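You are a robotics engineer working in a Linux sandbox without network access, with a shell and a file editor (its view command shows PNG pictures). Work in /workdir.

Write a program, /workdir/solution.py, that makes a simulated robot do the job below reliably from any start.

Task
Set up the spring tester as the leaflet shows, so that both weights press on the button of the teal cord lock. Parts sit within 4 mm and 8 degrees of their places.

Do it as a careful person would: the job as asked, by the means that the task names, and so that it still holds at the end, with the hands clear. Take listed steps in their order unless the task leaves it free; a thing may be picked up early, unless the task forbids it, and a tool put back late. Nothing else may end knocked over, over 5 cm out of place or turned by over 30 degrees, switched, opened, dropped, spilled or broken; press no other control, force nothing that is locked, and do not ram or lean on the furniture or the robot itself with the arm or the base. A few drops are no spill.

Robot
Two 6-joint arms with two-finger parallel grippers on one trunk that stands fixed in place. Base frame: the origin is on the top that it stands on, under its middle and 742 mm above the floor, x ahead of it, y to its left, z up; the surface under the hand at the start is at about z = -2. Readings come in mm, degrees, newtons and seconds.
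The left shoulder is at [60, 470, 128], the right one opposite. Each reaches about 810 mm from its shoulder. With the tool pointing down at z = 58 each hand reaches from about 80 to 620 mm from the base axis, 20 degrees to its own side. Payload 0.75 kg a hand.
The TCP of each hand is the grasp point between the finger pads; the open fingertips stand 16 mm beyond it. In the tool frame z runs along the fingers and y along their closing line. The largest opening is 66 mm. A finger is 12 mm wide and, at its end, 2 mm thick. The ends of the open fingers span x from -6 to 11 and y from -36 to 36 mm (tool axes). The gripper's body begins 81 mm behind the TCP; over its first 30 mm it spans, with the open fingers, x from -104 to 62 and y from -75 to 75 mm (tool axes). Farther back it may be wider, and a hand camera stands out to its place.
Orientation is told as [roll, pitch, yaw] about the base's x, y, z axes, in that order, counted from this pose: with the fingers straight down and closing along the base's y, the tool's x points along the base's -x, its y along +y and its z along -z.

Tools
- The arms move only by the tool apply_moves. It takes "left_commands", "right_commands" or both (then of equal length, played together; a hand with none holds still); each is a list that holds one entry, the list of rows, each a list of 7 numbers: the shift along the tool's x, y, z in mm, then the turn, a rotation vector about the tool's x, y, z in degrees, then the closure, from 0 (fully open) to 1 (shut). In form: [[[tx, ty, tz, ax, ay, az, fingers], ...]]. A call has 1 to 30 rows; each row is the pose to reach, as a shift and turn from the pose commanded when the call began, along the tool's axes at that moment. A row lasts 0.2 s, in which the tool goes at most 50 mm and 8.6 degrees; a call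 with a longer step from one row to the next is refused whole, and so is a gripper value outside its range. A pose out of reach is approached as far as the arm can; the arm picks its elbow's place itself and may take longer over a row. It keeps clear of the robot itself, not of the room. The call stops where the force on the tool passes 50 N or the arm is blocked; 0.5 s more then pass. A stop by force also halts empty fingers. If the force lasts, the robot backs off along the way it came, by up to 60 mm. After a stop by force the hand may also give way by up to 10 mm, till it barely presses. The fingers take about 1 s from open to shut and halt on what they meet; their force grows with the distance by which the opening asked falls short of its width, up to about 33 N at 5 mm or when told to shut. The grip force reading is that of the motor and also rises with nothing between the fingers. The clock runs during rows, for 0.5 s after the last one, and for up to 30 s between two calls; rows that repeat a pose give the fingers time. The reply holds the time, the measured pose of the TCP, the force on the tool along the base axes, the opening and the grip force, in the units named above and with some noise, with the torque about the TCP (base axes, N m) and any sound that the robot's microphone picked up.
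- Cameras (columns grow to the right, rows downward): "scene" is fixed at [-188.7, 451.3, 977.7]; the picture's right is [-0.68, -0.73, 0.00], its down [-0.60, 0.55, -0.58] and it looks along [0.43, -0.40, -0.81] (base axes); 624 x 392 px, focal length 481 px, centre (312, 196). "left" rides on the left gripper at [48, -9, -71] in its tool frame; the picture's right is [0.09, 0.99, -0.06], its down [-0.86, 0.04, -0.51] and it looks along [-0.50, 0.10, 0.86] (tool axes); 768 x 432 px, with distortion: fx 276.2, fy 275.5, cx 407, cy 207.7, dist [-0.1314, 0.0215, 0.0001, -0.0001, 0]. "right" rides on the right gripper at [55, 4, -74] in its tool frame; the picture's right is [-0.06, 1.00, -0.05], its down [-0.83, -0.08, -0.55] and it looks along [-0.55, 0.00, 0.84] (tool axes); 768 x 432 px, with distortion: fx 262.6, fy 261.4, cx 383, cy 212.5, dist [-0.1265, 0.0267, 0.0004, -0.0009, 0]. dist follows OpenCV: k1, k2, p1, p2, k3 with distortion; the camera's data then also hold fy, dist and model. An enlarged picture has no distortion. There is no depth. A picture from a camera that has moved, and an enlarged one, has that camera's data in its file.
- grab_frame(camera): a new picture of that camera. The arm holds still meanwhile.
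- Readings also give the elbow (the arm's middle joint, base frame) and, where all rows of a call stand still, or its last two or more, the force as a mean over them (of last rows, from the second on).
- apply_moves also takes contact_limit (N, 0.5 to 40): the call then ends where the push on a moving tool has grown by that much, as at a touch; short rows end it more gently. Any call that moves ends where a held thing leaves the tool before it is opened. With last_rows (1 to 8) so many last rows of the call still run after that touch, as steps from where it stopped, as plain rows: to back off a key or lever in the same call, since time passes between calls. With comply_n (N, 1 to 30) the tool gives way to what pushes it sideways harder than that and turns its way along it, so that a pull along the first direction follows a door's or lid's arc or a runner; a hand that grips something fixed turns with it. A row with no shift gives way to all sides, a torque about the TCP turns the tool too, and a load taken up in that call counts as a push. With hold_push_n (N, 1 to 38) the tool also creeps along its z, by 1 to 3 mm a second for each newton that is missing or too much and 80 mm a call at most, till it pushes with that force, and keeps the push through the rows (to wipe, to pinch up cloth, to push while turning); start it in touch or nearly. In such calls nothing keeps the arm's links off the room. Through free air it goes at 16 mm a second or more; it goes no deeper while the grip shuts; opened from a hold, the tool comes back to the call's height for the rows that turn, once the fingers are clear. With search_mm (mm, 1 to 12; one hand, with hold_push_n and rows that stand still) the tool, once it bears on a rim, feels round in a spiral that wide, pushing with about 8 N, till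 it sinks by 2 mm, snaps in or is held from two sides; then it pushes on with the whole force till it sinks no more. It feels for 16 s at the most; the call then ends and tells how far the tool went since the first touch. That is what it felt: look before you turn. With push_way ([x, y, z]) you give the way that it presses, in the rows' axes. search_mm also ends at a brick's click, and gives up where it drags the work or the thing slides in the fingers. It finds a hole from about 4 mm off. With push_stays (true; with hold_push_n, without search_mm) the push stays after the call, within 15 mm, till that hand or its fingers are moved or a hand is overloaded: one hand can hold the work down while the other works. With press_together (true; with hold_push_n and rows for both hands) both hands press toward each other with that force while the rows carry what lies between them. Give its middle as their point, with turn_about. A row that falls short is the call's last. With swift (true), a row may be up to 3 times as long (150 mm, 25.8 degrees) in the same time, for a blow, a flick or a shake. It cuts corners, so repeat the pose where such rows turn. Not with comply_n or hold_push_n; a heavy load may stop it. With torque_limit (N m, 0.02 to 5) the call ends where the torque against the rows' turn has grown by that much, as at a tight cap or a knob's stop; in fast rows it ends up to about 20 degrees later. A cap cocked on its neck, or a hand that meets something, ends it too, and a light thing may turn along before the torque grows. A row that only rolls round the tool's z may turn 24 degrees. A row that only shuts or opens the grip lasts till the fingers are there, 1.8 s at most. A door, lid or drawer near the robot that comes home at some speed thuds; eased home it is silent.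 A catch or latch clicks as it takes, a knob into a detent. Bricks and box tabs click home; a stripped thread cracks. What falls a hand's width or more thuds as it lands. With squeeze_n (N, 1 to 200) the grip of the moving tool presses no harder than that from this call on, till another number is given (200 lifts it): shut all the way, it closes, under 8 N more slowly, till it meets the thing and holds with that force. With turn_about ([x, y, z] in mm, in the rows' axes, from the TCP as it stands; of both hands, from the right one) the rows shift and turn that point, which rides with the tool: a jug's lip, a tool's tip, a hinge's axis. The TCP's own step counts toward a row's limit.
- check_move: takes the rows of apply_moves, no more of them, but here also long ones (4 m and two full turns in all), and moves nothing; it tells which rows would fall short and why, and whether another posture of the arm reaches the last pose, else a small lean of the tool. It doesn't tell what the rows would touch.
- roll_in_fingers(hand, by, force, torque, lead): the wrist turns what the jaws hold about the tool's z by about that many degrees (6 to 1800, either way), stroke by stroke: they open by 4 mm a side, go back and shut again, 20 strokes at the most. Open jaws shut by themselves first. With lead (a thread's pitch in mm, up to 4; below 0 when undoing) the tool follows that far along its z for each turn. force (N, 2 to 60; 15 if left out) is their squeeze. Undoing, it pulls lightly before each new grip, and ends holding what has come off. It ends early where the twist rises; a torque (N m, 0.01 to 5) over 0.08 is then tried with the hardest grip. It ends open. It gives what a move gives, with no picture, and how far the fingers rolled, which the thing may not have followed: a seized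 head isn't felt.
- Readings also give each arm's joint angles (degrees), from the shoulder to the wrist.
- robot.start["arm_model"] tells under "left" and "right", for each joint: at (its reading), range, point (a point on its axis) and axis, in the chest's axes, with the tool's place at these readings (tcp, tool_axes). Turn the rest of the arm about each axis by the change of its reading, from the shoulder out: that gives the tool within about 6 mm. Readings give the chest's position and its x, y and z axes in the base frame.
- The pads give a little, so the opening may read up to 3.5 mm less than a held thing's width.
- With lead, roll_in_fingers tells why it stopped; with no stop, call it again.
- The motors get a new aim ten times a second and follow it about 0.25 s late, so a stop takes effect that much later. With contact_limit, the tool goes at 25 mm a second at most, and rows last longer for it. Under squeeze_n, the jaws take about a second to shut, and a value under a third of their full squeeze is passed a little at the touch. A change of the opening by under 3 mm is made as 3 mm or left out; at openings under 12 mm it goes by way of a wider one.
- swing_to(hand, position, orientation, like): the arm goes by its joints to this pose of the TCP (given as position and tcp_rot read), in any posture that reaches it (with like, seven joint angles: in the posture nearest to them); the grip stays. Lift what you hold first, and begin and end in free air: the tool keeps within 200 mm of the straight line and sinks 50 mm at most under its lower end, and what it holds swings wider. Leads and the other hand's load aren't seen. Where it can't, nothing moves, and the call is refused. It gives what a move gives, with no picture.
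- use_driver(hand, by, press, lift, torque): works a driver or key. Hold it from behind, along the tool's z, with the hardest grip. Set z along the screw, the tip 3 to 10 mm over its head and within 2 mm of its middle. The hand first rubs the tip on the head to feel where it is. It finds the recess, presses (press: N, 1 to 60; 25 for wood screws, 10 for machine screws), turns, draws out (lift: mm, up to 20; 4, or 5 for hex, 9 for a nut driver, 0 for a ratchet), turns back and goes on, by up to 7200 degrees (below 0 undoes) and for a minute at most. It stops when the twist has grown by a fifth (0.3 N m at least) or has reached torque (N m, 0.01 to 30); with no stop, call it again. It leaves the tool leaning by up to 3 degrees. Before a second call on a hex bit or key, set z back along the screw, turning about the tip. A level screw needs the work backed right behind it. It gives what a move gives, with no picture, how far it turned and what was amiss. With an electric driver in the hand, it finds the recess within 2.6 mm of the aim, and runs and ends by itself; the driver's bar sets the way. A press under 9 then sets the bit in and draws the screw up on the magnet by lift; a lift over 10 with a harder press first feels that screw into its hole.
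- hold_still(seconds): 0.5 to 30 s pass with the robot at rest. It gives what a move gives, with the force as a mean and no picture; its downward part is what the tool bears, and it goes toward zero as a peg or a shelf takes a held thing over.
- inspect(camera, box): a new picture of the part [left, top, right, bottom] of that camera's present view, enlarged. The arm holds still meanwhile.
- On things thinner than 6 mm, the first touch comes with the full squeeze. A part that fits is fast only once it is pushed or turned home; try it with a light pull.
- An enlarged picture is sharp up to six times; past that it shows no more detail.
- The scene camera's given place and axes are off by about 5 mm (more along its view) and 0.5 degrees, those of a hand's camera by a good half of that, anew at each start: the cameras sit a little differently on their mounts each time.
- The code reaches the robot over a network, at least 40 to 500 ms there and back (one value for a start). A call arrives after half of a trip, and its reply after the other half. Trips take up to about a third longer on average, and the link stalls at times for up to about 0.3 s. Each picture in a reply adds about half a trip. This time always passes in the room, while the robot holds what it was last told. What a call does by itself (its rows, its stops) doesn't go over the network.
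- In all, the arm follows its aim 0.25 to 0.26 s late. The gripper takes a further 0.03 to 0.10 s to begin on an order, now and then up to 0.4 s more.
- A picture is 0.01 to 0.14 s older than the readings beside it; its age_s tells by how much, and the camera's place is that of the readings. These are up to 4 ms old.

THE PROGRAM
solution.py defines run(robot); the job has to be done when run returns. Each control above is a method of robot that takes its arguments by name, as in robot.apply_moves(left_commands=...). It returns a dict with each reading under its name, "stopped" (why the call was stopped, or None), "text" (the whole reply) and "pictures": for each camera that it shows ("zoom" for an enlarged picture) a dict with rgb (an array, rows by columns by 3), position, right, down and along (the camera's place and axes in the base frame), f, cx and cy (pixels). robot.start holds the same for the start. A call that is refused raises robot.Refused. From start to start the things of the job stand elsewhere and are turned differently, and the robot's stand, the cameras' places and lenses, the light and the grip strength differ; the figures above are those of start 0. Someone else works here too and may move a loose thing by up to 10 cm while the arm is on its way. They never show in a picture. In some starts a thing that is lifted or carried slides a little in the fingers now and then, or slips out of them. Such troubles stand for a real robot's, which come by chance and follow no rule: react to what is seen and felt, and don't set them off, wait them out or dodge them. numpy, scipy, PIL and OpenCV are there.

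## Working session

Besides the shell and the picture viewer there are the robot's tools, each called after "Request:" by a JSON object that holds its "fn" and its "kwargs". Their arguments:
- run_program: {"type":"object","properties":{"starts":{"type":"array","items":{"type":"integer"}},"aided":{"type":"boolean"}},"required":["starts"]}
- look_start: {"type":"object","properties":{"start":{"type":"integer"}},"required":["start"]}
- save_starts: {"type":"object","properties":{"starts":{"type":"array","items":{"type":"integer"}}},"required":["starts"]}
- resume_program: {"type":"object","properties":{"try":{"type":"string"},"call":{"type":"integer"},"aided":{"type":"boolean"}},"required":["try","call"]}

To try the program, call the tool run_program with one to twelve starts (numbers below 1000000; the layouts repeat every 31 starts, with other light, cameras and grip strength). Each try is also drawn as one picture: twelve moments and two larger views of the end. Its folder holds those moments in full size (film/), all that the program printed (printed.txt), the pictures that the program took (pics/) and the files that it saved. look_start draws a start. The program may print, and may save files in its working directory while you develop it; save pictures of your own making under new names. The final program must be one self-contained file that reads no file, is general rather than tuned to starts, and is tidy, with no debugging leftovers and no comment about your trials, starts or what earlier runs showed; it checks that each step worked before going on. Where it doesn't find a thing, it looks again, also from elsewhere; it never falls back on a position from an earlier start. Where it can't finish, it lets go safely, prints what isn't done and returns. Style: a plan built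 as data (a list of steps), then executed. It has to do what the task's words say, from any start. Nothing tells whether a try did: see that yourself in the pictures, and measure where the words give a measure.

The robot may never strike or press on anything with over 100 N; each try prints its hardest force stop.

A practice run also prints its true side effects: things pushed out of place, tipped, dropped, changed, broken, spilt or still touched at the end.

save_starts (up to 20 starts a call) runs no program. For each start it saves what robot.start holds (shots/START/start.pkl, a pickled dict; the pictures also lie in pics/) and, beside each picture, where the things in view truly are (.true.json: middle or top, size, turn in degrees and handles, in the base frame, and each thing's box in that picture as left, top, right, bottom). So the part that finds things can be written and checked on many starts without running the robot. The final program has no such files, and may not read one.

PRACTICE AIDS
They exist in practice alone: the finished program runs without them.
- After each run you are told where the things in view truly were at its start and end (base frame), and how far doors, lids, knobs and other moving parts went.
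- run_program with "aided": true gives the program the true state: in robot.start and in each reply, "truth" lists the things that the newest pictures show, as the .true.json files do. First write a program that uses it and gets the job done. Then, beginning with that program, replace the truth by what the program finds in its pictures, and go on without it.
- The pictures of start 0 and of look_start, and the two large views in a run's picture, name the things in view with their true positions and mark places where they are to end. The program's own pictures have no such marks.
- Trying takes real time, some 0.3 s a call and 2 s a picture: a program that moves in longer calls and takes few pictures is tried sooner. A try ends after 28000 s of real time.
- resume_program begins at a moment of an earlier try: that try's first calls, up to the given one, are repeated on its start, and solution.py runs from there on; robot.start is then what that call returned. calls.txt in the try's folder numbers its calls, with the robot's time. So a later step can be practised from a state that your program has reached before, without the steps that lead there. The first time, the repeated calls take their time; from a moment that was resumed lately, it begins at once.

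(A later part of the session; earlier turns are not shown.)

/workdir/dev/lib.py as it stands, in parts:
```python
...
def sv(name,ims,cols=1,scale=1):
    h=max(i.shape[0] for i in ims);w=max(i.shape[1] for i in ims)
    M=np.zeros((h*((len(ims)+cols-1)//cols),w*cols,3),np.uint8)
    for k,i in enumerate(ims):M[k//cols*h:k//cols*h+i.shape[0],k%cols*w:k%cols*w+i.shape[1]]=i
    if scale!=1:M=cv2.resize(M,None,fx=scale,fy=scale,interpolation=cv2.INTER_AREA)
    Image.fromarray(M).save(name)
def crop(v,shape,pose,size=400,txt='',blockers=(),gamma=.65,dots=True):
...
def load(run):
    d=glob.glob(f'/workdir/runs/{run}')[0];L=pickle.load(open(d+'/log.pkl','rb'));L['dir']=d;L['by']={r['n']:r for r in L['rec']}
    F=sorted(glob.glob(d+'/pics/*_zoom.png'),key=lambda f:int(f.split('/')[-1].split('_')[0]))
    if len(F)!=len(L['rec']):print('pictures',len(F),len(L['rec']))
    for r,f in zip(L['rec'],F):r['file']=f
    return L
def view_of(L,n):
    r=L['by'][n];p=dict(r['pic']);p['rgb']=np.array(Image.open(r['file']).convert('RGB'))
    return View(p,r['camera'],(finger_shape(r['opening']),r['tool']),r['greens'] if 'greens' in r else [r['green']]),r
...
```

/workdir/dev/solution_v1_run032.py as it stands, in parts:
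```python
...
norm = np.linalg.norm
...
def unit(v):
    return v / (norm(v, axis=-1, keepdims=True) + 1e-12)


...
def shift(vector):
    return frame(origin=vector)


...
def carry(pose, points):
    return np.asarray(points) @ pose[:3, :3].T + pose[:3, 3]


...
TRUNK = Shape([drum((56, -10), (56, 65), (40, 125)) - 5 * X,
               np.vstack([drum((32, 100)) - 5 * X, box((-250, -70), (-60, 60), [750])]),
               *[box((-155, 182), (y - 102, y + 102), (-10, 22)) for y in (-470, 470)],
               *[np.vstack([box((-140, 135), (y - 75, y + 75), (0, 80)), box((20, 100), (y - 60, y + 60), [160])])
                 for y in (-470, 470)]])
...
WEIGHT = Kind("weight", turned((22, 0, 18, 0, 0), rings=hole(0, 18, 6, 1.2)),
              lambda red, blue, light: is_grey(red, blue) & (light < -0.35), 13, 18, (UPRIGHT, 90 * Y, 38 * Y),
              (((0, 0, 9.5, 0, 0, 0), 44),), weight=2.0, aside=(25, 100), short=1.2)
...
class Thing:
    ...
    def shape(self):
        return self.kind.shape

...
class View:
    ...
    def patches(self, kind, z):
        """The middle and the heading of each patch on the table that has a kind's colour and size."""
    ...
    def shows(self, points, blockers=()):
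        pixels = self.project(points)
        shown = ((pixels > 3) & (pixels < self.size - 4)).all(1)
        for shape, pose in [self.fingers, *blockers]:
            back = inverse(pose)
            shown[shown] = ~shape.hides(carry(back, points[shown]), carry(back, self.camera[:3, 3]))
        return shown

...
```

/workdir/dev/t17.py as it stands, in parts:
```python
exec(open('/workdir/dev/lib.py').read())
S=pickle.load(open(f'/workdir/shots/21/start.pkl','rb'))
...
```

Request:
{"fn": "run_program", "kwargs": {"starts": [21,52,25,56,14,26], "aided": true}}

```text
start 21: the program ran to its end; ended at 1007 s after 500 calls; force stops 0; side effects: none; picture: runs/035_start21/film.png
truly, at the start (base frame, mm): tester base middle [369.0, 209.0, 2.0], turned -100.0 degrees; brass nest middle [203.0, 122.0, 1.0], turned 169.0 degrees; tester post middle [329.0, 414.0, 35.0], turned 38.0 degrees; tester post middle [369.0, 443.0, 35.0], turned -156.0 degrees; guide bridge middle [143.0, -3.0, 0.0], turned 172.0 degrees; push rod middle [335.0, 68.0, 39.0], turned -57.0 degrees; ring weight middle [266.0, 156.0, 2.0], turned 43.0 degrees; ring weight middle [282.0, -20.0, 2.0], turned 66.0 degrees; leaflet middle [455.0, -506.0, 126.0], turned -117.0 degrees; tester rack middle [374.0, 395.0, 4.0], turned -54.0 degrees; button rack middle [159.0, -624.0, 2.0], turned -102.0 degrees; large lock barrel middle [132.0, -315.0, 19.0], turned -93.0 degrees; large lock barrel middle [141.0, -277.0, 19.0], turned -138.0 degrees; barrel rack middle [141.0, -277.0, 2.0], turned -103.0 degrees; large lock barrel middle [149.0, -240.0, 19.0], turned -78.0 degrees; leaflet middle [575.0, 92.0, 126.0], turned -99.0 degrees
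truly, at the end (base frame, mm): tester base middle [369.0, 209.0, 2.0], turned -100.0 degrees; brass nest middle [370.0, 209.0, 13.0], turned -175.0 degrees; cord lock middle [370.0, 209.0, 21.0], turned 80.0 degrees; tester post middle [377.0, 250.0, 31.0], turned 22.0 degrees; tester post middle [362.0, 167.0, 31.0], turned -157.0 degrees; guide bridge middle [369.0, 209.0, 58.0], turned 80.0 degrees; push rod middle [368.0, 209.0, 80.0], turned -36.0 degrees; ring weight middle [368.0, 209.0, 102.0], turned 64.0 degrees; ring weight middle [368.0, 209.0, 84.0], turned 101.0 degrees; leaflet middle [455.0, -506.0, 126.0], turned -117.0 degrees; tester rack middle [374.0, 396.0, 4.0], turned -54.0 degrees; teal lock button middle [369.0, 209.0, 31.0], slid to 1.3 (shut 0.0, open 4.0); large lock barrel middle [132.0, -315.0, 19.0], turned -93.0 degrees; large lock barrel middle [141.0, -277.0, 19.0], turned -138.0 degrees; large lock barrel middle [149.0, -240.0, 19.0], turned -78.0 degrees; barrel rack middle [141.0, -277.0, 2.0], turned -103.0 degrees
truly, parts that move: teal lock button slides from 0 (shut) to 4 (open) mm: -0 at the start, -0 to 1.3 on the way, 1.3 at the end
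The spring tester is set up.

start 52: the program ran to its end; ended at 1021 s after 529 calls; force stops 0; side effects: none; picture: runs/035_start52/film.png
truly, at the start (base frame, mm): tester base middle [369.0, 209.0, 2.0], turned -100.0 degrees; brass nest middle [203.0, 122.0, 1.0], turned 169.0 degrees; cord lock middle [214.0, 60.0, -1.0], turned 76.0 degrees; tester post middle [329.0, 414.0, 35.0], turned 38.0 degrees; tester post middle [369.0, 443.0, 35.0], turned -156.0 degrees; guide bridge middle [143.0, -3.0, 0.0], turned 172.0 degrees; push rod middle [335.0, 68.0, 39.0], turned -57.0 degrees; ring weight middle [266.0, 156.0, 2.0], turned 43.0 degrees; ring weight middle [282.0, -20.0, 2.0], turned 66.0 degrees; leaflet middle [455.0, -506.0, 126.0], turned -117.0 degrees; tester rack middle [374.0, 395.0, 4.0], turned -54.0 degrees; large lock barrel middle [141.0, -277.0, 19.0], turned -138.0 degrees; barrel rack middle [141.0, -277.0, 2.0], turned -103.0 degrees; large lock barrel middle [149.0, -240.0, 19.0], turned -78.0 degrees
truly, at the end (base frame, mm): tester base middle [369.0, 209.0, 2.0], turned -100.0 degrees; brass nest middle [369.0, 209.0, 13.0], turned -168.0 degrees; cord lock middle [369.0, 209.0, 21.0], turned 83.0 degrees; tester post middle [376.0, 250.0, 31.0], turned 23.0 degrees; tester post middle [362.0, 167.0, 31.0], turned -153.0 degrees; guide bridge middle [369.0, 209.0, 58.0], turned 80.0 degrees; push rod middle [368.0, 209.0, 80.0], turned -31.0 degrees; ring weight middle [368.0, 209.0, 102.0], turned 49.0 degrees; ring weight middle [368.0, 210.0, 84.0], turned 102.0 degrees; leaflet middle [455.0, -506.0, 126.0], turned -117.0 degrees; tester rack middle [374.0, 395.0, 4.0], turned -53.0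 degrees; teal lock button middle [369.0, 209.0, 31.0], slid to 1.2 (shut 0.0, open 4.0); large lock barrel middle [141.0, -277.0, 19.0], turned -138.0 degrees; large lock barrel middle [149.0, -240.0, 19.0], turned -78.0 degrees; barrel rack middle [141.0, -277.0, 2.0], turned -103.0 degrees
truly, parts that move: teal lock button slides from 0 (shut) to 4 (open) mm: -0 at the start, -0 to 1.2 on the way, 1.2 at the end
The spring tester is set up.

start 25: the program ran to its end; ended at 1738 s after 899 calls; force stops 0; side effects: none; picture: runs/035_start25/film.png
truly, at the start (base frame, mm): tester base middle [204.0, -1.0, 7.0], turned -35.0 degrees; brass nest middle [66.0, -151.0, 6.0], turned -121.0 degrees; cord lock middle [359.0, -44.0, 3.0], turned -43.0 degrees; tester post middle [177.0, 286.0, 40.0], turned 0.0 degrees; tester post middle [224.0, 303.0, 40.0], turned 117.0 degrees; guide bridge middle [323.0, -226.0, 5.0], turned -119.0 degrees; push rod middle [177.0, 139.0, 43.0], turned -26.0 degrees; ring weight middle [44.0, -201.0, 7.0], turned 98.0 degrees; ring weight middle [296.0, 127.0, 7.0], turned -98.0 degrees; teal lock button middle [351.0, -37.0, 3.0], slid to -0.0 (shut 0.0, open 4.0); tester rack middle [215.0, 255.0, 9.0], turned -70.0 degrees; leaflet middle [543.0, 114.0, 130.0], turned -96.0 degrees; large lock barrel middle [286.0, -365.0, 23.0], turned -59.0 degrees; large lock barrel middle [290.0, -403.0, 23.0], turned -119.0 degrees; barrel rack middle [290.0, -403.0, 7.0], turned -84.0 degrees
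truly, at the end (base frame, mm): tester base middle [204.0, -2.0, 7.0], turned -35.0 degrees; brass nest middle [204.0, -2.0, 18.0], turned -136.0 degrees; cord lock middle [204.0, -2.0, 25.0], turned -19.0 degrees; tester post middle [239.0, -25.0, 36.0], turned 78.0 degrees; tester post middle [170.0, 23.0, 36.0], turned 92.0 degrees; guide bridge middle [204.0, -1.0, 63.0], turned -35.0 degrees; push rod middle [204.0, -1.0, 84.0], turned -30.0 degrees; ring weight middle [204.0, -1.0, 107.0], turned 89.0 degrees; ring weight middle [204.0, 0.0, 89.0], turned -110.0 degrees; large lock barrel middle [294.0, -441.0, 23.0], turned -74.0 degrees; large lock barrel middle [290.0, -403.0, 23.0], turned -119.0 degrees; large lock barrel middle [286.0, -365.0, 23.0], turned -59.0 degrees; barrel rack middle [290.0, -403.0, 7.0], turned -84.0 degrees; leaflet middle [550.0, -551.0, 130.0], turned -59.0 degrees; tester rack middle [215.0, 255.0, 9.0], turned -70.0 degrees; leaflet middle [543.0, 114.0, 130.0], turned -96.0 degrees
truly, parts that move: teal lock button slides from 0 (shut) to 4 (open) mm: -0 at the start, -0 to 1.3 on the way, 1.3 at the end
second weight onto the rod: no hand can get at the weight
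second weight onto the rod: the weight is nowhere to be seen
The spring tester is set up.

start 56: the program ran to its end; ended at 949 s after 522 calls; force stops 0; side effects: none; picture: runs/035_start56/film.png
truly, at the start (base frame, mm): tester base middle [204.0, -1.0, 7.0], turned -35.0 degrees; brass nest middle [66.0, -151.0, 6.0], turned -121.0 degrees; cord lock middle [359.0, -44.0, 3.0], turned -43.0 degrees; tester post middle [177.0, 286.0, 40.0], turned 0.0 degrees; tester post middle [224.0, 303.0, 40.0], turned 117.0 degrees; guide bridge middle [323.0, -226.0, 5.0], turned -119.0 degrees; push rod middle [177.0, 139.0, 43.0], turned -26.0 degrees; ring weight middle [44.0, -201.0, 7.0], turned 98.0 degrees; ring weight middle [296.0, 127.0, 7.0], turned -98.0 degrees; teal lock button middle [351.0, -37.0, 3.0], slid to -0.0 (shut 0.0, open 4.0); tester rack middle [215.0, 255.0, 9.0], turned -70.0 degrees; leaflet middle [543.0, 114.0, 130.0], turned -96.0 degrees
truly, at the end (base frame, mm): tester base middle [204.0, -1.0, 7.0], turned -35.0 degrees; brass nest middle [204.0, -1.0, 18.0], turned -136.0 degrees; cord lock middle [204.0, -1.0, 25.0], turned 26.0 degrees; tester post middle [239.0, -25.0, 36.0], turned 79.0 degrees; tester post middle [169.0, 23.0, 36.0], turned 92.0 degrees; guide bridge middle [204.0, 0.0, 63.0], turned -35.0 degrees; push rod middle [204.0, 1.0, 84.0], turned -30.0 degrees; ring weight middle [205.0, 2.0, 107.0], turned 80.0 degrees; ring weight middle [205.0, 1.0, 89.0], turned -117.0 degrees; large lock barrel middle [294.0, -441.0, 23.0], turned -74.0 degrees; large lock barrel middle [290.0, -403.0, 23.0], turned -119.0 degrees; large lock barrel middle [286.0, -365.0, 23.0], turned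 -59.0 degrees; barrel rack middle [290.0, -403.0, 7.0], turned -84.0 degrees; leaflet middle [550.0, -551.0, 130.0], turned -59.0 degrees; tester rack middle [214.0, 255.0, 9.0], turned -70.0 degrees; leaflet middle [543.0, 114.0, 130.0], turned -96.0 degrees
truly, parts that move: teal lock button slides from 0 (shut) to 4 (open) mm: -0 at the start, -0 to 1.3 on the way, 1.3 at the end
The spring tester is set up.

start 14: the program ran to its end; ended at 976 s after 475 calls; force stops 0; side effects: none; picture: runs/035_start14/film.png
truly, at the start (base frame, mm): tester base middle [142.0, 212.0, -1.0], turned 163.0 degrees; brass nest middle [58.0, 273.0, -2.0], turned 68.0 degrees; tester post middle [288.0, 412.0, 32.0], turned 129.0 degrees; tester post middle [338.0, 408.0, 32.0], turned 7.0 degrees; guide bridge middle [223.0, -118.0, -3.0], turned 154.0 degrees; push rod middle [281.0, 131.0, 36.0], turned 142.0 degrees; ring weight middle [312.0, 258.0, -1.0], turned 161.0 degrees; ring weight middle [281.0, 4.0, -1.0], turned 163.0 degrees; leaflet middle [538.0, 110.0, 123.0], turned -95.0 degrees; tester rack middle [309.0, 368.0, 1.0], turned -94.0 degrees; large lock barrel middle [136.0, -278.0, 16.0], turned -92.0 degrees; large lock barrel middle [119.0, -312.0, 16.0], turned -152.0 degrees; barrel rack middle [119.0, -312.0, -1.0], turned -117.0 degrees; large lock barrel middle [102.0, -346.0, 16.0], turned -107.0 degrees
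truly, at the end (base frame, mm): tester base middle [142.0, 212.0, -1.0], turned 163.0 degrees; brass nest middle [143.0, 212.0, 10.0], turned 87.0 degrees; cord lock middle [142.0, 212.0, 18.0], turned -2.0 degrees; tester post middle [102.0, 224.0, 28.0], turned -33.0 degrees; tester post middle [183.0, 199.0, 28.0], turned -36.0 degrees; guide bridge middle [143.0, 212.0, 55.0], turned -17.0 degrees; push rod middle [144.0, 211.0, 76.0], turned 38.0 degrees; ring weight middle [144.0, 212.0, 81.0], turned 130.0 degrees; ring weight middle [145.0, 211.0, 99.0], turned 162.0 degrees; leaflet middle [375.0, -516.0, 123.0], turned -73.0 degrees; tester rack middle [309.0, 368.0, 1.0], turned -94.0 degrees; large lock barrel middle [119.0, -312.0, 16.0], turned -152.0 degrees; large lock barrel middle [102.0, -346.0, 16.0], turned -107.0 degrees; large lock barrel middle [136.0, -278.0, 16.0], turned -92.0 degrees; barrel rack middle [119.0, -312.0, -1.0], turned -117.0 degrees; teal lock button middle [143.0, 212.0, 28.0], slid to 1.2 (shut 0.0, open 4.0)
truly, parts that move: teal lock button slides from 0 (shut) to 4 (open) mm: -0 at the start, -0 to 1.2 on the way, 1.2 at the end
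The spring tester is set up.

start 26: the program ran to its end; ended at 1236 s after 615 calls; force stops 0; side effects: none; picture: runs/035_start26/film.png
truly, at the start (base frame, mm): tester base middle [359.0, 100.0, 3.0], turned -43.0 degrees; brass nest middle [339.0, -103.0, 2.0], turned -135.0 degrees; cord lock middle [259.0, 418.0, -1.0], turned -26.0 degrees; tester post middle [390.0, 311.0, 36.0], turned 116.0 degrees; tester post middle [439.0, 304.0, 36.0], turned -162.0 degrees; guide bridge middle [199.0, 3.0, 1.0], turned -128.0 degrees; push rod middle [128.0, 221.0, 40.0], turned 177.0 degrees; ring weight middle [120.0, -178.0, 3.0], turned 68.0 degrees; ring weight middle [401.0, -116.0, 3.0], turned -56.0 degrees; leaflet middle [461.0, -512.0, 127.0], turned -110.0 degrees; teal lock button middle [248.0, 423.0, -1.0], slid to -0.0 (shut 0.0, open 4.0); large lock barrel middle [188.0, -316.0, 20.0], turned -39.0 degrees; tester rack middle [408.0, 266.0, 5.0], turned -98.0 degrees; large lock barrel middle [163.0, -287.0, 20.0], turned -84.0 degrees; barrel rack middle [163.0, -287.0, 3.0], turned -49.0 degrees; large lock barrel middle [138.0, -259.0, 20.0], turned -24.0 degrees
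truly, at the end (base frame, mm): tester base middle [359.0, 100.0, 3.0], turned -43.0 degrees; brass nest middle [359.0, 100.0, 14.0], turned -123.0 degrees; cord lock middle [359.0, 100.0, 22.0], turned -60.0 degrees; tester post middle [390.0, 71.0, 32.0], turned 100.0 degrees; tester post middle [329.0, 128.0, 32.0], turned 173.0 degrees; guide bridge middle [360.0, 100.0, 59.0], turned -43.0 degrees; push rod middle [360.0, 100.0, 80.0], turned -167.0 degrees; ring weight middle [361.0, 100.0, 103.0], turned 9.0 degrees; ring weight middle [360.0, 100.0, 85.0], turned -14.0 degrees; leaflet middle [461.0, -512.0, 127.0], turned -110.0 degrees; large lock barrel middle [188.0, -316.0, 20.0], turned -39.0 degrees; tester rack middle [408.0, 266.0, 5.0], turned -98.0 degrees; large lock barrel middle [163.0, -287.0, 20.0], turned -84.0 degrees; barrel rack middle [163.0, -287.0, 3.0], turned -49.0 degrees; large lock barrel middle [138.0, -259.0, 20.0], turned -24.0 degrees; teal lock button middle [359.0, 100.0, 32.0], slid to 1.3 (shut 0.0, open 4.0)
truly, parts that move: teal lock button slides from 0 (shut) to 4 (open) mm: -0 at the start, -0 to 2.1 on the way, 1.3 at the end
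first weight onto the rod: the left arm stopped: stopped in row 7 (left hand): the held thing left the tool; the commanded pose is now the measured one
The spring tester is set up.
```

```bash
cd /workdir && grep -n "STEP\|TROUBLE\|SEEK\|CAL" runs/035_start25/debug.txt; echo; awk '/STEP find the parts/,/STEP nest/' runs/035_start25/debug.txt | grep -i "weight\|  go"; echo;  awk '/STEP first weight/,/STEP check/' runs/035_start25/debug.txt | grep -v "^   line\|settle" | head -90; grep CAL runs/035_start{21,52,14,26}/debug.txt
```

```text
1:STEP raise both hands call 0 t 0.0 cpu 0
6:STEP measure the arms against the base call 4 t 9.2 cpu 0
45:  CAL left [ 1.73  0.2   0.4  -0.58  1.05  1.42] [ 0.84  3.15 -3.08  0.01 -0.08 -0.03]
46:  CAL right [-1.4  -0.45  0.55  4.65 -2.82 -2.54] [ 2.77  2.84 -7.67  0.21  0.08 -0.  ]
47:  CAL base [211.36   3.48  -4.08   0.     0.   -34.09]
48:STEP find the parts call 86 t 191.1 cpu 30
157:STEP nest into the base's pocket call 231 t 452.3 cpu 143
180:STEP cord lock into the nest, button up call 273 t 521.5 cpu 147
224:STEP first post into the base call 336 t 661.0 cpu 192
252:STEP second post into the base call 374 t 724.3 cpu 199
281:STEP bridge onto the posts call 418 t 794.5 cpu 205
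306:STEP push rod through the bridge call 465 t 865.1 cpu 208
334:STEP first weight onto the rod call 505 t 928.7 cpu 212
365:STEP second weight onto the rod call 547 t 990.6 cpu 215
370:  SEEK weight
418:  TROUBLE 615 no hand can get at the weight
419:  SEEK weight
570:  TROUBLE 822 the weight is nowhere to be seen
571:  SEEK weight
615:STEP check the tester from the side call 892 t 1725.8 cpu 566
619:STEP take both hands away call 897 t 1730.4 cpu 567

  go 87 left [173.  44. 283.] [-81. -62.  46.  11. 103. 102.] off [ 0.2 -0.  -0.4]
   examine 93 weight 0.26 at [160.4 549.4  13.6] z[-0.    0.56  0.83] err [-135.6  422.4    6.6]
   examine 94 weight 0.0 at [  93.  -114.     4.9] z[0. 0. 1.] err [49.  87.  -2.1]
   examine 95 weight 0.31 at [ 46.  -23.1  22.8] z[ 0.53 -0.85 -0.04] err [  2.  177.9  15.8]
   examine 96 weight 0.24 at [23.4 34.7 10.3] z[0.02 0.05 1.  ] err [-20.6 235.7   3.3]
  go 109 left [398. 144. 283.] [-49. -59.  41.   8.  99. 133.] off [-1.4 -1.9 -0.5]
   examine 112 weight 0.0 at [  27.  -174.     4.9] z[0. 0. 1.] err [-17.   27.   -2.1]
   examine 113 weight 0.0 at [318.  270.    4.9] z[0. 0. 1.] err [ 22.  143.   -2.1]
   examine 114 weight 0.0 at [318.  -18.    4.9] z[0. 0. 1.] err [  22.  -145.    -2.1]
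   examine 115 weight 0.22 at [560.  362.5  12.3] z[ 0.1   0.99 -0.04] err [264.  235.5   5.3]
  go 118 left [320. 423. 330.] [-12. -94.  75.   0. 108. -12.] off [-2.   1.2 -0.4]
  go 119 right [ 256. -240.  274.] [ 52. -82.  75.  -6. 110.  -7.] off [-0.7 -0.2 -0.9]
   examine 122 weight 0.0 at [192.  -90.    4.9] z[0. 0. 1.] err [148.  111.   -2.1]
   examine 123 weight 0.0 at [ 420.  -228.     4.9] z[0. 0. 1.] err [ 124.  -355.    -2.1]
   examine 124 weight 0.0 at [-30.   36.    4.9] z[0. 0. 1.] err [-74.  237.   -2.1]
   examine 125 weight 0.13 at [464.5  15.1   4.2] z[0.03 0.01 1.  ] err [ 168.5 -111.9   -2.8]
  go 126 right [ 284. -123.  261.] [ 59. -75.  68.  -4.  90.  -0.] off [-2.5 -0.2 -0.5]
   examine 129 weight 0.0 at [170.3 242.5  26.9] z[0. 0. 1.] err [-125.7  115.5   19.9]
   examine 130 weight 0.0 at [-30.   27.    4.9] z[0. 0. 1.] err [-74.  228.   -2.1]
   examine 131 weight 0.23 at [46.8  7.4 16.8] z[-0.39  0.91 -0.12] err [  2.8 208.4   9.8]
   examine 132 weight 0.0 at [264.  126.    4.9] z[0. 0. 1.] err [-32.   -1.   -2.1]
  go 134 right [249.  44. 253.] [ 67. -58.  51.   8.  73. 156.] off [ 1.3  0.6 -0.9]
   examine 137 weight 0.37 at [  53.5 -201.6    1.5] z[-0.03  0.02  1.  ] err [ 9.5 -0.6 -5.5]
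   examine 138 weight 0.0 at [366.   42.    4.9] z[0. 0. 1.] err [ 70.  -85.   -2.1]
   examine 139 weight 0.0 at [129.   42.    4.9] z[0. 0. 1.] err [-167.   -85.    -2.1]
   examine 140 weight 0.0 at [ 420.  -117.     4.9] z[0. 0. 1.] err [ 124.  -244.    -2.1]
  go 142 right [ 357. -277.  261.] [ 40. -79.  73. -15. 100. 100.] off [-0.8  0.6  0.7]
   examine 145 weight 0.16 at [ 271.2 -515.4   16.1] z[0.64 0.07 0.77] err [ 227.2 -314.4    9.1]
   examine 146 weight 0.0 at [ 231.  -672.     4.9] z[0. 0. 1.] err [ 187.  -471.    -2.1]
   examine 147 weight 0.11 at [ 644.6 -547.7   15.8] z[ 0.54 -0.84  0.07] err [ 600.6 -346.7    8.8]
   examine 148 weight 0.0 at [ 333.  -522.     4.9] z[0. 0. 1.] err [ 289.  -321.    -2.1]
  go 149 right [ 320. -423.  330.] [ 12. -93.  74.  -5. 112.  13.] off [ 0.5 -0.1  0.8]
  go 150 left [331. 348. 283.] [-32. -87.  78.   9. 103.  60.] off [-0.5 -0.3 -1.8]
   examine 153 weight 0.09 at [520.1 345.4  14.1] z[ 0.98 -0.19 -0.01] err [224.1 218.4   7.1]
   examine 154 weight 0.0 at [480.  270.    4.9] z[0. 0. 1.] err [184.  143.   -2.1]
   examine 155 weight 0.0 at [208.5 276.8  26.9] z[0. 0. 1.] err [-87.5 149.8  19.9]
   examine 156 weight 0.22 at [713.1 387.2  21.9] z[0.08 0.99 0.13] err [417.1 260.2  14.9]
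  go 157 left [375.  44. 265.] [-65. -53.  40.  27.  87. 118.] off [ 0.4 -0.9  0.2]
   examine 160 weight 0.13 at [478.2  -2.5  11.3] z[-0.21  0.62  0.76] err [ 182.2 -129.5    4.3]
   examine 161 weight 0.0 at [ 390.  -105.     4.9] z[0. 0. 1.] err [  94.  -232.    -2.1]
   examine 162 weight 0.0 at [390.  162.    4.9] z[0. 0. 1.] err [94.  35.  -2.1]
   examine 163 weight 0.29 at [ 39.3 -16.   18.4] z[-0.85  0.53  0.  ] err [ -4.7 185.   11.4]
  go 166 left [102.  56. 283.] [-81. -65.  50. -10. 105. -84.] off [0.3 1.2 0.3]
   examine 169 weight 0.79 at [304.4 130.7   2. ] z[0.03 0.01 1.  ] err [ 8.4  3.7 -5. ]
   examine 170 weight 0.0 at [471.  375.    4.9] z[0. 0. 1.] err [175.  248.   -2.1]
   examine 171 weight 0.0 at [180.  -69.    4.9] z[0. 0. 1.] err [136.  132.   -2.1]
  go 172 left [320. 423. 330.] [-12. -94.  74.   0. 108. -11.] off [ 1.  -0.6  0.8]
  go 173 right [ 326. -338.  274.] [ 33. -87.  79. -13. 105. -57.] off [ 0.8 -0.2  0.1]
   examine 176 weight 0.0 at [ 465.  -243.     4.9] z[0. 0. 1.] err [ 169.  -370.    -2.1]
   examine 177 weight 0.0 at [ 198.  -237.     4.9] z[0. 0. 1.] err [154.  -36.   -2.1]
   examine 178 weight 0.1 at [ 412.3 -450.4   15.8] z[ 0.26 -0.5   0.82] err [ 368.3 -249.4    8.8]
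   examine 179 weight 0.2 at [459.3  28.9  17.9] z[ 0.47  0.86 -0.2 ] err [163.3 -98.1  10.9]
  go 180 right [238. -49. 274.] [  72.  -59.   44.  -14.  105. -109.] off [ 0.3 -0.6  1.1]
   examine 183 weight 0.49 at [ 273.7 -505.8   12.1] z[ 0.05 -0.6   0.8 ] err [ 229.7 -304.8    5.1]
   examine 184 weight 0.0 at [ 141.  -183.     4.9] z[0. 0. 1.] err [97.  18.  -2.1]
   examine 185 weight 0.0 at [141.   90.    4.9] z[0. 0. 1.] err [-155.   -37.    -2.1]
   examine 186 weight 0.24 at [ 35.5 -28.4  20.7] z[-0.88 -0.41 -0.24] err [ -8.5 172.6  13.7]
  go 187 right [ 388. -149.  274.] [  49.  -62.   48.  -12.  100. -131.] off [-0.9 -0.8 -1.4]
   examine 190 weight 0.08 at [518.4 -43.    4.4] z[ 0.01 -0.    1.  ] err [ 222.4 -170.    -2.6]
   examine 191 weight 0.0 at [ 195.  -609.     4.9] z[0. 0. 1.] err [ 151.  -408.    -2.1]
   examine 192 weight 0.0 at [ 291.  -282.     4.9] z[0. 0. 1.] err [247.  -81.   -2.1]
   examine 193 weight 0.0 at [294.  -18.    4.9] z[0. 0. 1.] err [  -2.  -145.    -2.1]
  go 195 right [ 320. -423.  330.] [ 11. -93.  74.  -5. 112.  13.] off [ 0.7 -0.9  0.7]
  go 196 left [347. 269. 266.] [ -42.  -79.   72.   10.   97. -101.] off [0.6 0.4 0.2]
   examine 199 weight 0.32 at [652.2 532.9   5.3] z[0.66 0.05 0.75] err [356.2 405.9  -1.7]
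   examine 200 weight 0.15 at [511.1 335.6  14.9] z[0.04 1.   0.01] err [215.1 208.6   7.9]
   examine 201 weight 0.0 at [288.  513.   17.9] z[-0.71  0.71  0.  ] err [ -8.  386.   10.9]
   examine 202 weight 0.0 at [213.  597.    4.9] z[0. 0. 1.] err [-83.  470.   -2.1]
  go 203 left [180. 154. 283.] [-68. -77.  66.  -6. 108. -39.] off [-0.4 -0.3 -0.3]
   examine 206 weight 0.27 at [41.7 28.3 27.4] z[-0.64 -0.43  0.63] err [ -2.3 229.3  20.4]
   examine 207 weight 0.0 at [181.2  11.1  22.9] z[0. 0. 1.] err [-114.8 -115.9   15.9]
   examine 208 weight 0.0 at [321.  246.    4.9] z[0. 0. 1.] err [ 25.  119.   -2.1]
   examine 209 weight 0.0 at [561.  477.    4.9] z[0. 0. 1.] err [265.  350.   -2.1]
  go 210 left [394. 203. 266.] [-41. -72.  62.   2.  88. -11.] off [-0.8 -0.3  2.1]
   examine 213 weight 0.0 at [462.   -9.   17.9] z[0.12 0.99 0.  ] err [ 166.  -136.    10.9]
   examine 214 weight 0.0 at [ 444.  -231.     4.9] z[0. 0. 1.] err [ 148.  -358.    -2.1]
   examine 215 weight 0.0 at [ 465.  -114.     4.9] z[0. 0. 1.] err [ 169.  -241.    -2.1]
   examine 216 weight 0.24 at [495.6 235.8  13. ] z[-0.53 -0.82 -0.2 ] err [199.6 108.8   6. ]
  go 217 left [320. 423. 330.] [-12. -94.  74.   1. 108. -12.] off [-0.   0.   0.9]
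  go 218 right [ 251. -338.  274.] [ 43. -98.  90. -12. 107. -48.] off [-0.5  0.6 -0.4]
   examine 221 weight 0.44 at [ 256.8 -526.9   18.7] z[-1.   -0.07  0.03] err [ 212.8 -325.9   11.7]
   examine 222 weight 0.17 at [ 394.6 -450.4   15.3] z[-0.84 -0.55  0.  ] err [ 350.6 -249.4    8.3]
   examine 223 weight 0.0 at [ 387.  -243.     4.9] z[0. 0. 1.] err [343.  -42.   -2.1]
   examine 224 weight 0.0 at [ 123.  -240.     4.9] z[0. 0. 1.] err [ 79.  -39.   -2.1]
  go 225 right [165. -44. 274.] [ 82. -58.  41. -15. 112. -70.] off [-0.9 -0.8  0.5]
   examine 228 weight 0.39 at [ 170.6 -373.4   15.5] z[ 1.    0.01 -0.07] err [ 126.6 -172.4    8.5]
   examine 229 weight 0.0 at [225.  450.    4.9] z[0. 0. 1.] err [-71.  323.   -2.1]
   examine 230 weight 0.0 at [-30.  354.    4.9] z[0. 0. 1.] err [-326.   227.    -2.1]
   examine 231 weight 0.0 at [  15.  -108.     4.9] z[0. 0. 1.] err [-29.   93.   -2.1]

STEP first weight onto the rod call 505 t 928.7 cpu 212
  plan weight left 0.6 lean 7.0 [-56. -60.  96.   0.  46. -10.] None 0.4 s
  plan weight right 2.2 lean 28.0 [ -30.  -76.  125.   21.   67. -123.] None 0.4 s
  go 507 left [306. 130.  48.] [-56. -64.  94.  -0.  51. -10.] off [-0.9  0.2  1.5]
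   sight 509 weight True 0.67 [-4.31  3.6   2.48  0.47 -0.85 -0.1 ] at [300.1 134.3   4.4] z[0.01 0.   1.  ] err [ 4.1  7.3 -2.6]
  plan weight left 0.3 lean 7.0 [-56. -61.  97.   1.  45. -12.] None 0.4 s
  plan weight right 2.2 lean 28.0 [ -30.  -76.  125.   21.   67. -123.] None 0.4 s
   grip 519 4 0.6 [-0.78 -0.11 -0.47 -0.36 -0.28  0.05] 43.1 at [300.5 134.3  35.9] z[0. 0. 1.] err [ 4.5  6.3 -2.1]
  go 520 left [224. -19. 169.] [-73. -53.  52.   0.  81.  -9.] off [-0.6  2.1  2.4]
   sight 522 push rod True 0.73 [ 0.08  0.29  0.19  0.03  0.02 -0.  ] at [212.9   4.5  84.9] z[0.01 0.01 1.  ] err [ 8.9  4.5 -1.1]
   grip 523 4 0.65 [-0.07  0.04  0.03  0.25  1.83 -0.04] 42.7 at [223.3 -15.9 156.6] z[ 0.03 -0.02  1.  ] err [ 9.3  4.1 -1.4]
   grip 527 4 0.62 [-0.02  0.03 -0.02  0.15 -0.07 -0.03] 42.7 at [212.7   4.2 146.5] z[0.01 0.02 1.  ] err [ 8.7  4.2 -1.5]
   sight 546 push rod True 0.66 [-0.48 -0.    0.29 -1.24 -0.54  0.  ] at [212.4   4.5  85.2] z[-0.    0.03  1.  ] err [ 8.4  4.5 -0.8]
   sight 547 weight True 0.66 [ 0.33 -0.2  -1.43  0.2   0.31 -0.01] at [212.7   4.5  88.3] z[0.   0.03 1.  ] err [ 8.7  4.5 -1.7]
STEP second weight onto the rod call 547 t 990.6 cpu 215
  plan weight right 2.2 lean 28.0 [ -30.  -76.  125.   21.   67. -123.] None 0.3 s
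  go 548 left [320. 423. 330.] [-12. -94.  75.   0. 108. -12.] off [ 0.8 -0.2 -1.5]
  go 550 right [ 275. -511.   69.] [ -30.  -83.  122.   19.   75. -118.] off [-0.9  0.4  0.5]
   sight 552 weight False 0.08 [ 3.75 -3.57 -2.91  0.05 -0.   -0.03] at [ 277.2 -512.1   12.1] z[ 0.05 -0.6   0.8 ] err [ 233.2 -311.1    5.1]
  SEEK weight
  go 554 right [ 251. -434.  261.] [   2. -110.  102.    6.  101.  -86.] off [ 0.8 -0.2 -1.2]
   examine 557 weight 0.04 at [207.2  -4.9 111.4] z[-0.01  0.    1.  ] err [ 3.2 -4.9 21.4]
   examine 558 weight 0.04 at [208.5   0.5 134.2] z[-0.02  0.04  1.  ] err [ 4.5  0.5 44.2]
   examine 559 weight 0.0 at [ 399.  -228.     4.9] z[0. 0. 1.] err [ 195.  -228.   -85.1]
   examine 560 weight 0.0 at [ 111.  -225.     4.9] z[0. 0. 1.] err [ 67.  -24.   -2.1]
   examine 561 weight 0.0 at [450.  -90.    4.9] z[0. 0. 1.] err [246.  -90.  -85.1]
   examine 562 weight 0.12 at [ 433.2 -407.5    8.4] z[ 0.01 -0.01  1.  ] err [ 389.2 -206.5    1.4]
  go 563 right [ 326. -434.  261.] [  2. -96.  91.   5.  97. -86.] off [-0.5  0.5 -1.2]
   examine 566 weight 0.14 at [216.6  31.  108.8] z[-0.02  0.06  1.  ] err [12.6 31.  18.8]
   examine 567 weight 0.14 at [209.2   3.4 139.2] z[-0.06  0.06  1.  ] err [ 5.2  3.4 49.2]
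   examine 568 weight 0.0 at [ 186.  -225.     4.9] z[0. 0. 1.] err [142.  -24.   -2.1]
   examine 569 weight 0.0 at [ 472.9 -228.9    5. ] z[-0.  0.  1.] err [ 268.9 -228.9  -85. ]
   examine 570 weight 0.0 at [  24.  -150.     4.9] z[0. 0. 1.] err [-20.   51.   -2.1]
   examine 571 weight 0.15 at [ 152.4 -520.9   16.9] z[ 0.88 -0.33 -0.34] err [ 108.4 -319.9    9.9]
  go 572 right [ 238. -249.  274.] [  58.  -96.   88.  -13.   95. -121.] off [-0.2  0.3 -0.3]
   examine 575 weight -0.16 at [207.5   9.   82.6] z[-0.    0.02  1.  ] err [ 3.5  9.  -7.4]
   examine 576 weight 0.04 at [209.1  -4.5 140.6] z[-0.01  0.03  1.  ] err [ 5.1 -4.5 50.6]
   examine 577 weight 0.34 at [ 284.4 -519.5   25.3] z[ 1.    0.06 -0.01] err [ 240.4 -318.5   18.3]
   examine 578 weight 0.0 at [  39.  -705.     4.9] z[0. 0. 1.] err [  -5.  -504.    -2.1]
   examine 579 weight 0.0 at [ 42.  210.    4.9] z[0. 0. 1.] err [-162.   210.   -85.1]
   examine 580 weight 0.0 at [ 141.  -114.     4.9] z[0. 0. 1.] err [97.  87.  -2.1]
  go 581 right [196.  58. 253.] [  80.  -60.   54.  -15.   71. -157.] off [-0.9 -1.7  1.1]
   examine 584 weight 0.29 at [212.9   4.4  85.8] z[-0.03  0.01  1.  ] err [ 8.9  4.4 -4.2]
   examine 585 weight 0.05 at [211.6   8.4 124.7] z[0.01 0.1  1.  ] err [ 7.6  8.4 34.7]
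   examine 586 weight 0.06 at [209.4 -18.   37.2] z[-0.69 -0.72  0.03] err [  5.4 -18.  -52.8]
   examine 587 weight 0.04 at [305.9   8.7  17.9] z[-0.13 -0.58  0.81] err [101.9   8.7 -72.1]
   examine 588 weight 0.0 at [ 87.  114.    4.9] z[0. 0. 1.] err [-117.   114.   -85.1]
   examine 589 weight 0.55 at [ 33.6 -30.6  23.5] z[ 0.53 -0.85  0.01] err [-10.4 170.4  16.5]
  go 590 right [184. -49. 261.] [  71.  -58.   45.    5.  109. -106.] off [0.5 2.5 0.4]
   examine 593 weight 0.39 at [211.4   5.4  88.1] z[0.02 0.04 1.  ] err [ 7.4  5.4 -1.9]
   examine 594 weight 0.19 at [214.   -2.4 142.3] z[-0.07  0.04  1.  ] err [10.  -2.4 52.3]
   examine 595 weight 0.0 at [ -30.  -192.     4.9] z[0. 0. 1.] err [-74.    9.   -2.1]
   examine 596 weight 0.0 at [-30.  108.    4.9] z[0. 0. 1.] err [-234.   108.   -85.1]
   examine 597 weight 0.29 at [ 39.2 -24.8  24.1] z[-0.72  0.69  0.  ] err [ -4.8 176.2  17.1]
   examine 598 weight 0.26 at [50.2 -7.5 20.1] z[-0.62  0.16  0.76] err [-153.8   -7.5  -69.9]
  go 599 right [ 388. -149.  274.] [  49.  -61.   47.  -12.  100. -131.] off [ 0.9  0.8 -0.3]
   examine 602 weight 0.0 at [294.  -15.    4.9] z[0. 0. 1.] err [ 90.  -15.  -85.1]
   examine 603 weight 0.0 at [ 291.  -279.     4.9] z[0. 0. 1.] err [247.  -78.   -2.1]
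   examine 604 weight 0.41 at [461.8  -0.4  16.7] z[ 1.   -0.09  0.01] err [257.8  -0.4 -73.3]
   examine 605 weight 0.0 at [ 198.  -609.     4.9] z[0. 0. 1.] err [ 154.  -408.    -2.1]
  go 607 right [ 320. -423.  330.] [ 12. -93.  75.  -5. 111.  13.] off [-0.5  0.5 -0.6]
  go 609 left [422. 269. 266.] [-35. -67.  56.  11. 100. -93.] off [0.2 0.4 1.2]
   examine 612 weight 0.0 at [288.  597.    4.9] z[0. 0. 1.] err [ 84.  597.  -85.1]
   examine 613 weight 0.0 at [318.  555.    4.9] z[0. 0. 1.] err [114.  555.  -85.1]
   examine 614 weight 0.1 at [563.2 381.3  21.3] z[ 0.26 -0.96 -0.03] err [359.2 381.3 -68.7]
   examine 615 weight 0.37 at [163.8 575.   22. ] z[-0.4   0.41  0.82] err [-40.2 575.  -68. ]
  plan weight left inf lean 45.0 [-108.   -6.   80.  142.  123. -167.] None 1.1 s
  TROUBLE 615 no hand can get at the weight
  SEEK weight
  go 616 left [102.  56. 283.] [-81. -65.  50. -10. 104. -84.] off [ 0.1 -0.1 -0.5]
   examine 619 weight 0.14 at [212.7   2.1  87.5] z[0.03 0.02 1.  ] err [ 8.7  2.1 -2.5]
   examine 620 weight 0.08 at [199.7   7.6 134.7] z[-0.01  0.03  1.  ] err [-4.3  7.6 44.7]
   examine 621 weight 0.0 at [183.  -72.    4.9] z[0. 0. 1.] err [-21.  -72.  -85.1]
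   examine 622 weight 0.0 at [471.  372.    4.9] z[0. 0. 1.] err [267.  372.  -85.1]
   examine 623 weight 0.0 at [176.  197.5  26.9] z[0. 0. 1.] err [-28.  197.5 -63.1]
   examine 624 weight 0.07 at [140.9 537.7  13.8] z[-0.38  0.92  0.1 ] err [-63.1 537.7 -76.2]
  go 625 left [169. 103. 266.] [-79. -79.  72.   8.  89. -49.] off [-1.5  2.8 -0.8]
   examine 628 weight 0.29 at [211.8   4.   87.5] z[0.02 0.01 1.  ] err [ 7.8  4.  -2.5]
   examine 629 weight 0.46 at [456.2   2.3   8.6] z[ 0.65 -0.06  0.75] err [252.2   2.3 -81.4]
   examine 630 weight 0.0 at [408.  162.    4.9] z[0. 0. 1.] err [204.  162.  -85.1]
   examine 631 weight 0.0 at [ 222.  -324.     4.9] z[0. 0. 1.] err [ 178.  -123.    -2.1]
   examine 632 weight 0.0 at [ 264.  -102.     4.9] z[0. 0. 1.] err [  60.  -102.   -85.1]
  go 634 left [196.  44. 266.] [-70. -56.  40.  -9. 108. 107.] off [ 0.3  0.2 -0.4]
   examine 637 weight 0.12 at [212.4   4.6 105.2] z[-0.01  0.02  1.  ] err [ 8.4  4.6 15.2]
   examine 638 weight 0.12 at [216.1   9.5 131.1] z[0.01 0.04 1.  ] err [12.1  9.5 41.1]
   examine 639 weight 0.0 at [-30.  -12.    4.9] z[0. 0. 1.] err [-74.  189.   -2.1]
   examine 640 weight 0.24 at [28.6 33.4 19.8] z[-1.   -0.   -0.06] err [-175.4   33.4  -70.2]
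   examine 641 weight 0.0 at [ -30.  -282.     4.9] z[0. 0. 1.] err [-74.  -81.   -2.1]
   examine 642 weight 0.0 at [  15.  -123.     4.9] z[0. 0. 1.] err [-29.   78.   -2.1]
  go 643 left [320.  46. 283.] [-62. -53.  31.   6. 102. 150.] off [-0.3  1.3 -0.1]
runs/035_start21/debug.txt:  CAL left [ 0.95  0.33 -0.5  -1.3   1.41 -1.23] [-1.01  0.34  5.86  0.21  0.07  0.03]
runs/035_start21/debug.txt:  CAL right [-0.62 -0.09  0.13  2.23  0.04 -1.48] [ 0.95  2.12 -2.22  0.01 -0.03 -0.06]
runs/035_start21/debug.txt:  CAL base [369.14 210.61  -7.45  -0.    -0.   -99.52]
runs/035_start52/debug.txt:  CAL left [ 0.95  0.28 -0.38 -1.3   1.24 -0.97] [2.51 3.12 0.42 0.2  0.17 0.07]
runs/035_start52/debug.txt:  CAL right [-0.67 -0.14  0.14  2.29  0.09 -1.45] [ 2.69  0.66 -0.74 -0.46  0.06  0.01]
runs/035_start52/debug.txt:  CAL base [369.34 210.37  -7.36  -0.    -0.   -99.61]
runs/035_start14/debug.txt:  CAL left [ 1.43 -0.39  0.42 -2.99  0.31  0.86] [ 0.94 -0.48  3.19  0.2   0.16  0.1 ]
runs/035_start14/debug.txt:  CAL right [ 0.05 -0.11  0.2   0.44 -0.34 -0.1 ] [ 1.62  0.41 -4.14  0.16 -0.03 -0.05]
runs/035_start14/debug.txt:  CAL base [141.73 210.34 -10.17   0.     0.   163.68]
runs/035_start26/debug.txt:  CAL left [-1.5   0.49 -0.58  3.36  1.25  0.84] [ 3.17 -0.69  1.37  0.22  0.02  0.01]
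runs/035_start26/debug.txt:  CAL right [-0.44 -0.22  0.4   0.7   1.71 -1.53] [-1.95  1.46 -4.27  0.37 -0.2  -0.12]
runs/035_start26/debug.txt:  CAL base [354.35  99.81  -5.57   0.     0.   -43.55]
```

```bash
cd /workdir && cat > dev/t18.py <<'EOF'
exec(open('/workdir/dev/lib.py').read())
L=load('035_start25')
p=shift((52,-200,-5.))
ims=[];z=[]
for r in L['rec']:
    if r['wide'] and r['n']>86:
        v,_=view_of(L,r['n'])
        vis=v.shows(carry(p,WEIGHT.shape.corners),[(TRUNK,np.eye(4))]).mean()
        ray=unit(p[:3,3]-v.camera[:3,3])[2]
        P=[q for q,_ in v.patches(WEIGHT,r['table']+15)]
        rank=[i for i,q in enumerate(P) if norm((q-p[:3,3])[:2])<25]
        print(r['n'],r['side'],v.camera[:3,3].round(),'vis',round(vis,2),'ray',round(ray,2),'rank',rank,len(P),[P[i][:2] for i in rank])
        if vis>.5 and ray<-.5:
            ims.append(crop(v,WEIGHT.shape,p,200,str(r['n']),dots=False));z.append(v.image.astype('u1'))
sv('v/a.png',ims,8)
sv('v/b.png',z[:8],2,.7)
v,r=view_of(L,137)
sv('v/c.png',[crop(v,WEIGHT.shape,f['pose'],300,str(round(f['score'],2))) for f in r['fits']],4)
EOF
python3 dev/t18.py
```

```text
89 left [208.  50. 364.] vis 0.0 ray -0.78 rank [] 9 []
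111 left [431. 148. 364.] vis 0.0 ray -0.58 rank [] 17 []
121 right [ 233. -278.  364.] vis 1.0 ray -0.88 rank [] 21 []
128 right [ 244. -186.  331.] vis 0.0 ray -0.87 rank [] 10 []
136 right [251.  56. 353.] vis 0.27 ray -0.74 rank [0] 14 [array([  54., -189.])]
144 right [ 321. -214.  332.] vis 0.0 ray -0.78 rank [] 15 []
152 left [325. 383. 363.] vis 0.77 ray -0.5 rank [] 9 []
159 left [380.  49. 354.] vis 0.81 ray -0.66 rank [] 26 []
168 left [ 67.  51. 365.] vis 1.0 ray -0.83 rank [] 18 []
175 right [ 325. -383.  364.] vis 0.0 ray -0.75 rank [] 14 []
182 right [283. -51. 366.] vis 0.33 ray -0.8 rank [] 9 []
189 right [ 432. -151.  363.] vis 1.0 ray -0.69 rank [17] 20 [array([  63., -201.])]
198 left [322. 214. 331.] vis 0.0 ray -0.56 rank [] 6 []
205 left [146. 166. 364.] vis 1.0 ray -0.7 rank [] 10 []
212 left [338. 229. 333.] vis 0.0 ray -0.55 rank [] 10 []
220 right [ 249. -382.  364.] vis 0.0 ray -0.81 rank [] 14 []
227 right [203. -67. 365.] vis 1.0 ray -0.88 rank [] 12 []
556 right [ 251. -507.  330.] vis 0.0 ray -0.67 rank [] 9 []
565 right [ 325. -507.  330.] vis 0.25 ray -0.63 rank [] 7 []
574 right [ 283. -250.  364.] vis 1.0 ray -0.84 rank [] 9 []
583 right [201.  66. 355.] vis 1.0 ray -0.76 rank [] 15 []
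592 right [257. -48. 331.] vis 1.0 ray -0.8 rank [] 10 []
601 right [ 434. -149.  364.] vis 1.0 ray -0.69 rank [] 20 []
611 left [397. 214. 332.] vis 0.0 ray -0.53 rank [] 4 []
618 left [ 67.  51. 364.] vis 1.0 ray -0.83 rank [] 18 []
627 left [113. 131. 330.] vis 1.0 ray -0.71 rank [] 9 []
636 left [257.  50. 331.] vis 0.9 ray -0.72 rank [] 10 []
645 left [353.  35. 364.] vis 0.0 ray -0.7 rank [] 16 []
656 right [ 235. -277.  365.] vis 1.0 ray -0.88 rank [] 17 []
663 right [ 246. -184.  332.] vis 0.0 ray -0.87 rank [] 11 []
673 right [ 252. -106.  330.] vis 0.0 ray -0.83 rank [] 12 []
683 left [236. 279. 364.] vis 0.0 ray -0.58 rank [] 13 []
690 left [354. 267. 364.] vis 1.0 ray -0.55 rank [] 19 []
701 right [ 325. -383.  366.] vis 0.0 ray -0.75 rank [] 17 []
710 right [ 325. -305.  332.] vis 1.0 ray -0.76 rank [] 9 []
721 left [508. 250. 365.] vis 0.0 ray -0.5 rank [] 18 []
728 left [129. 135. 364.] vis 1.0 ray -0.73 rank [] 5 []
735 left [326. 383. 364.] vis 0.71 ray -0.5 rank [] 11 []
746 right [ 233. -378.  366.] vis 1.0 ray -0.82 rank [] 15 []
753 right [ 319. -251.  332.] vis 0.0 ray -0.78 rank [] 4 []
760 right [250.  55. 356.] vis 0.27 ray -0.74 rank [0] 14 [array([  54., -189.])]
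769 right [325. -16. 365.] vis 0.0 ray -0.75 rank [] 18 []
778 right [ 415. -323.  364.] vis 1.0 ray -0.69 rank [] 10 []
786 right [ 146. -267.  364.] vis 1.0 ray -0.95 rank [] 17 []
794 right [325.  56. 351.] vis 0.0 ray -0.69 rank [] 13 []
802 left [234. 379. 364.] vis 0.0 ray -0.52 rank [] 10 []
809 left [339. 329. 330.] vis 0.0 ray -0.49 rank [] 7 []
818 right [ 507. -251.  365.] vis 1.0 ray -0.63 rank [17] 19 [array([  63., -198.])]
825 right [257. -51. 332.] vis 1.0 ray -0.8 rank [] 9 []
834 right [130. -31. 364.] vis 0.54 ray -0.89 rank [2] 7 [array([  69., -210.])]
```

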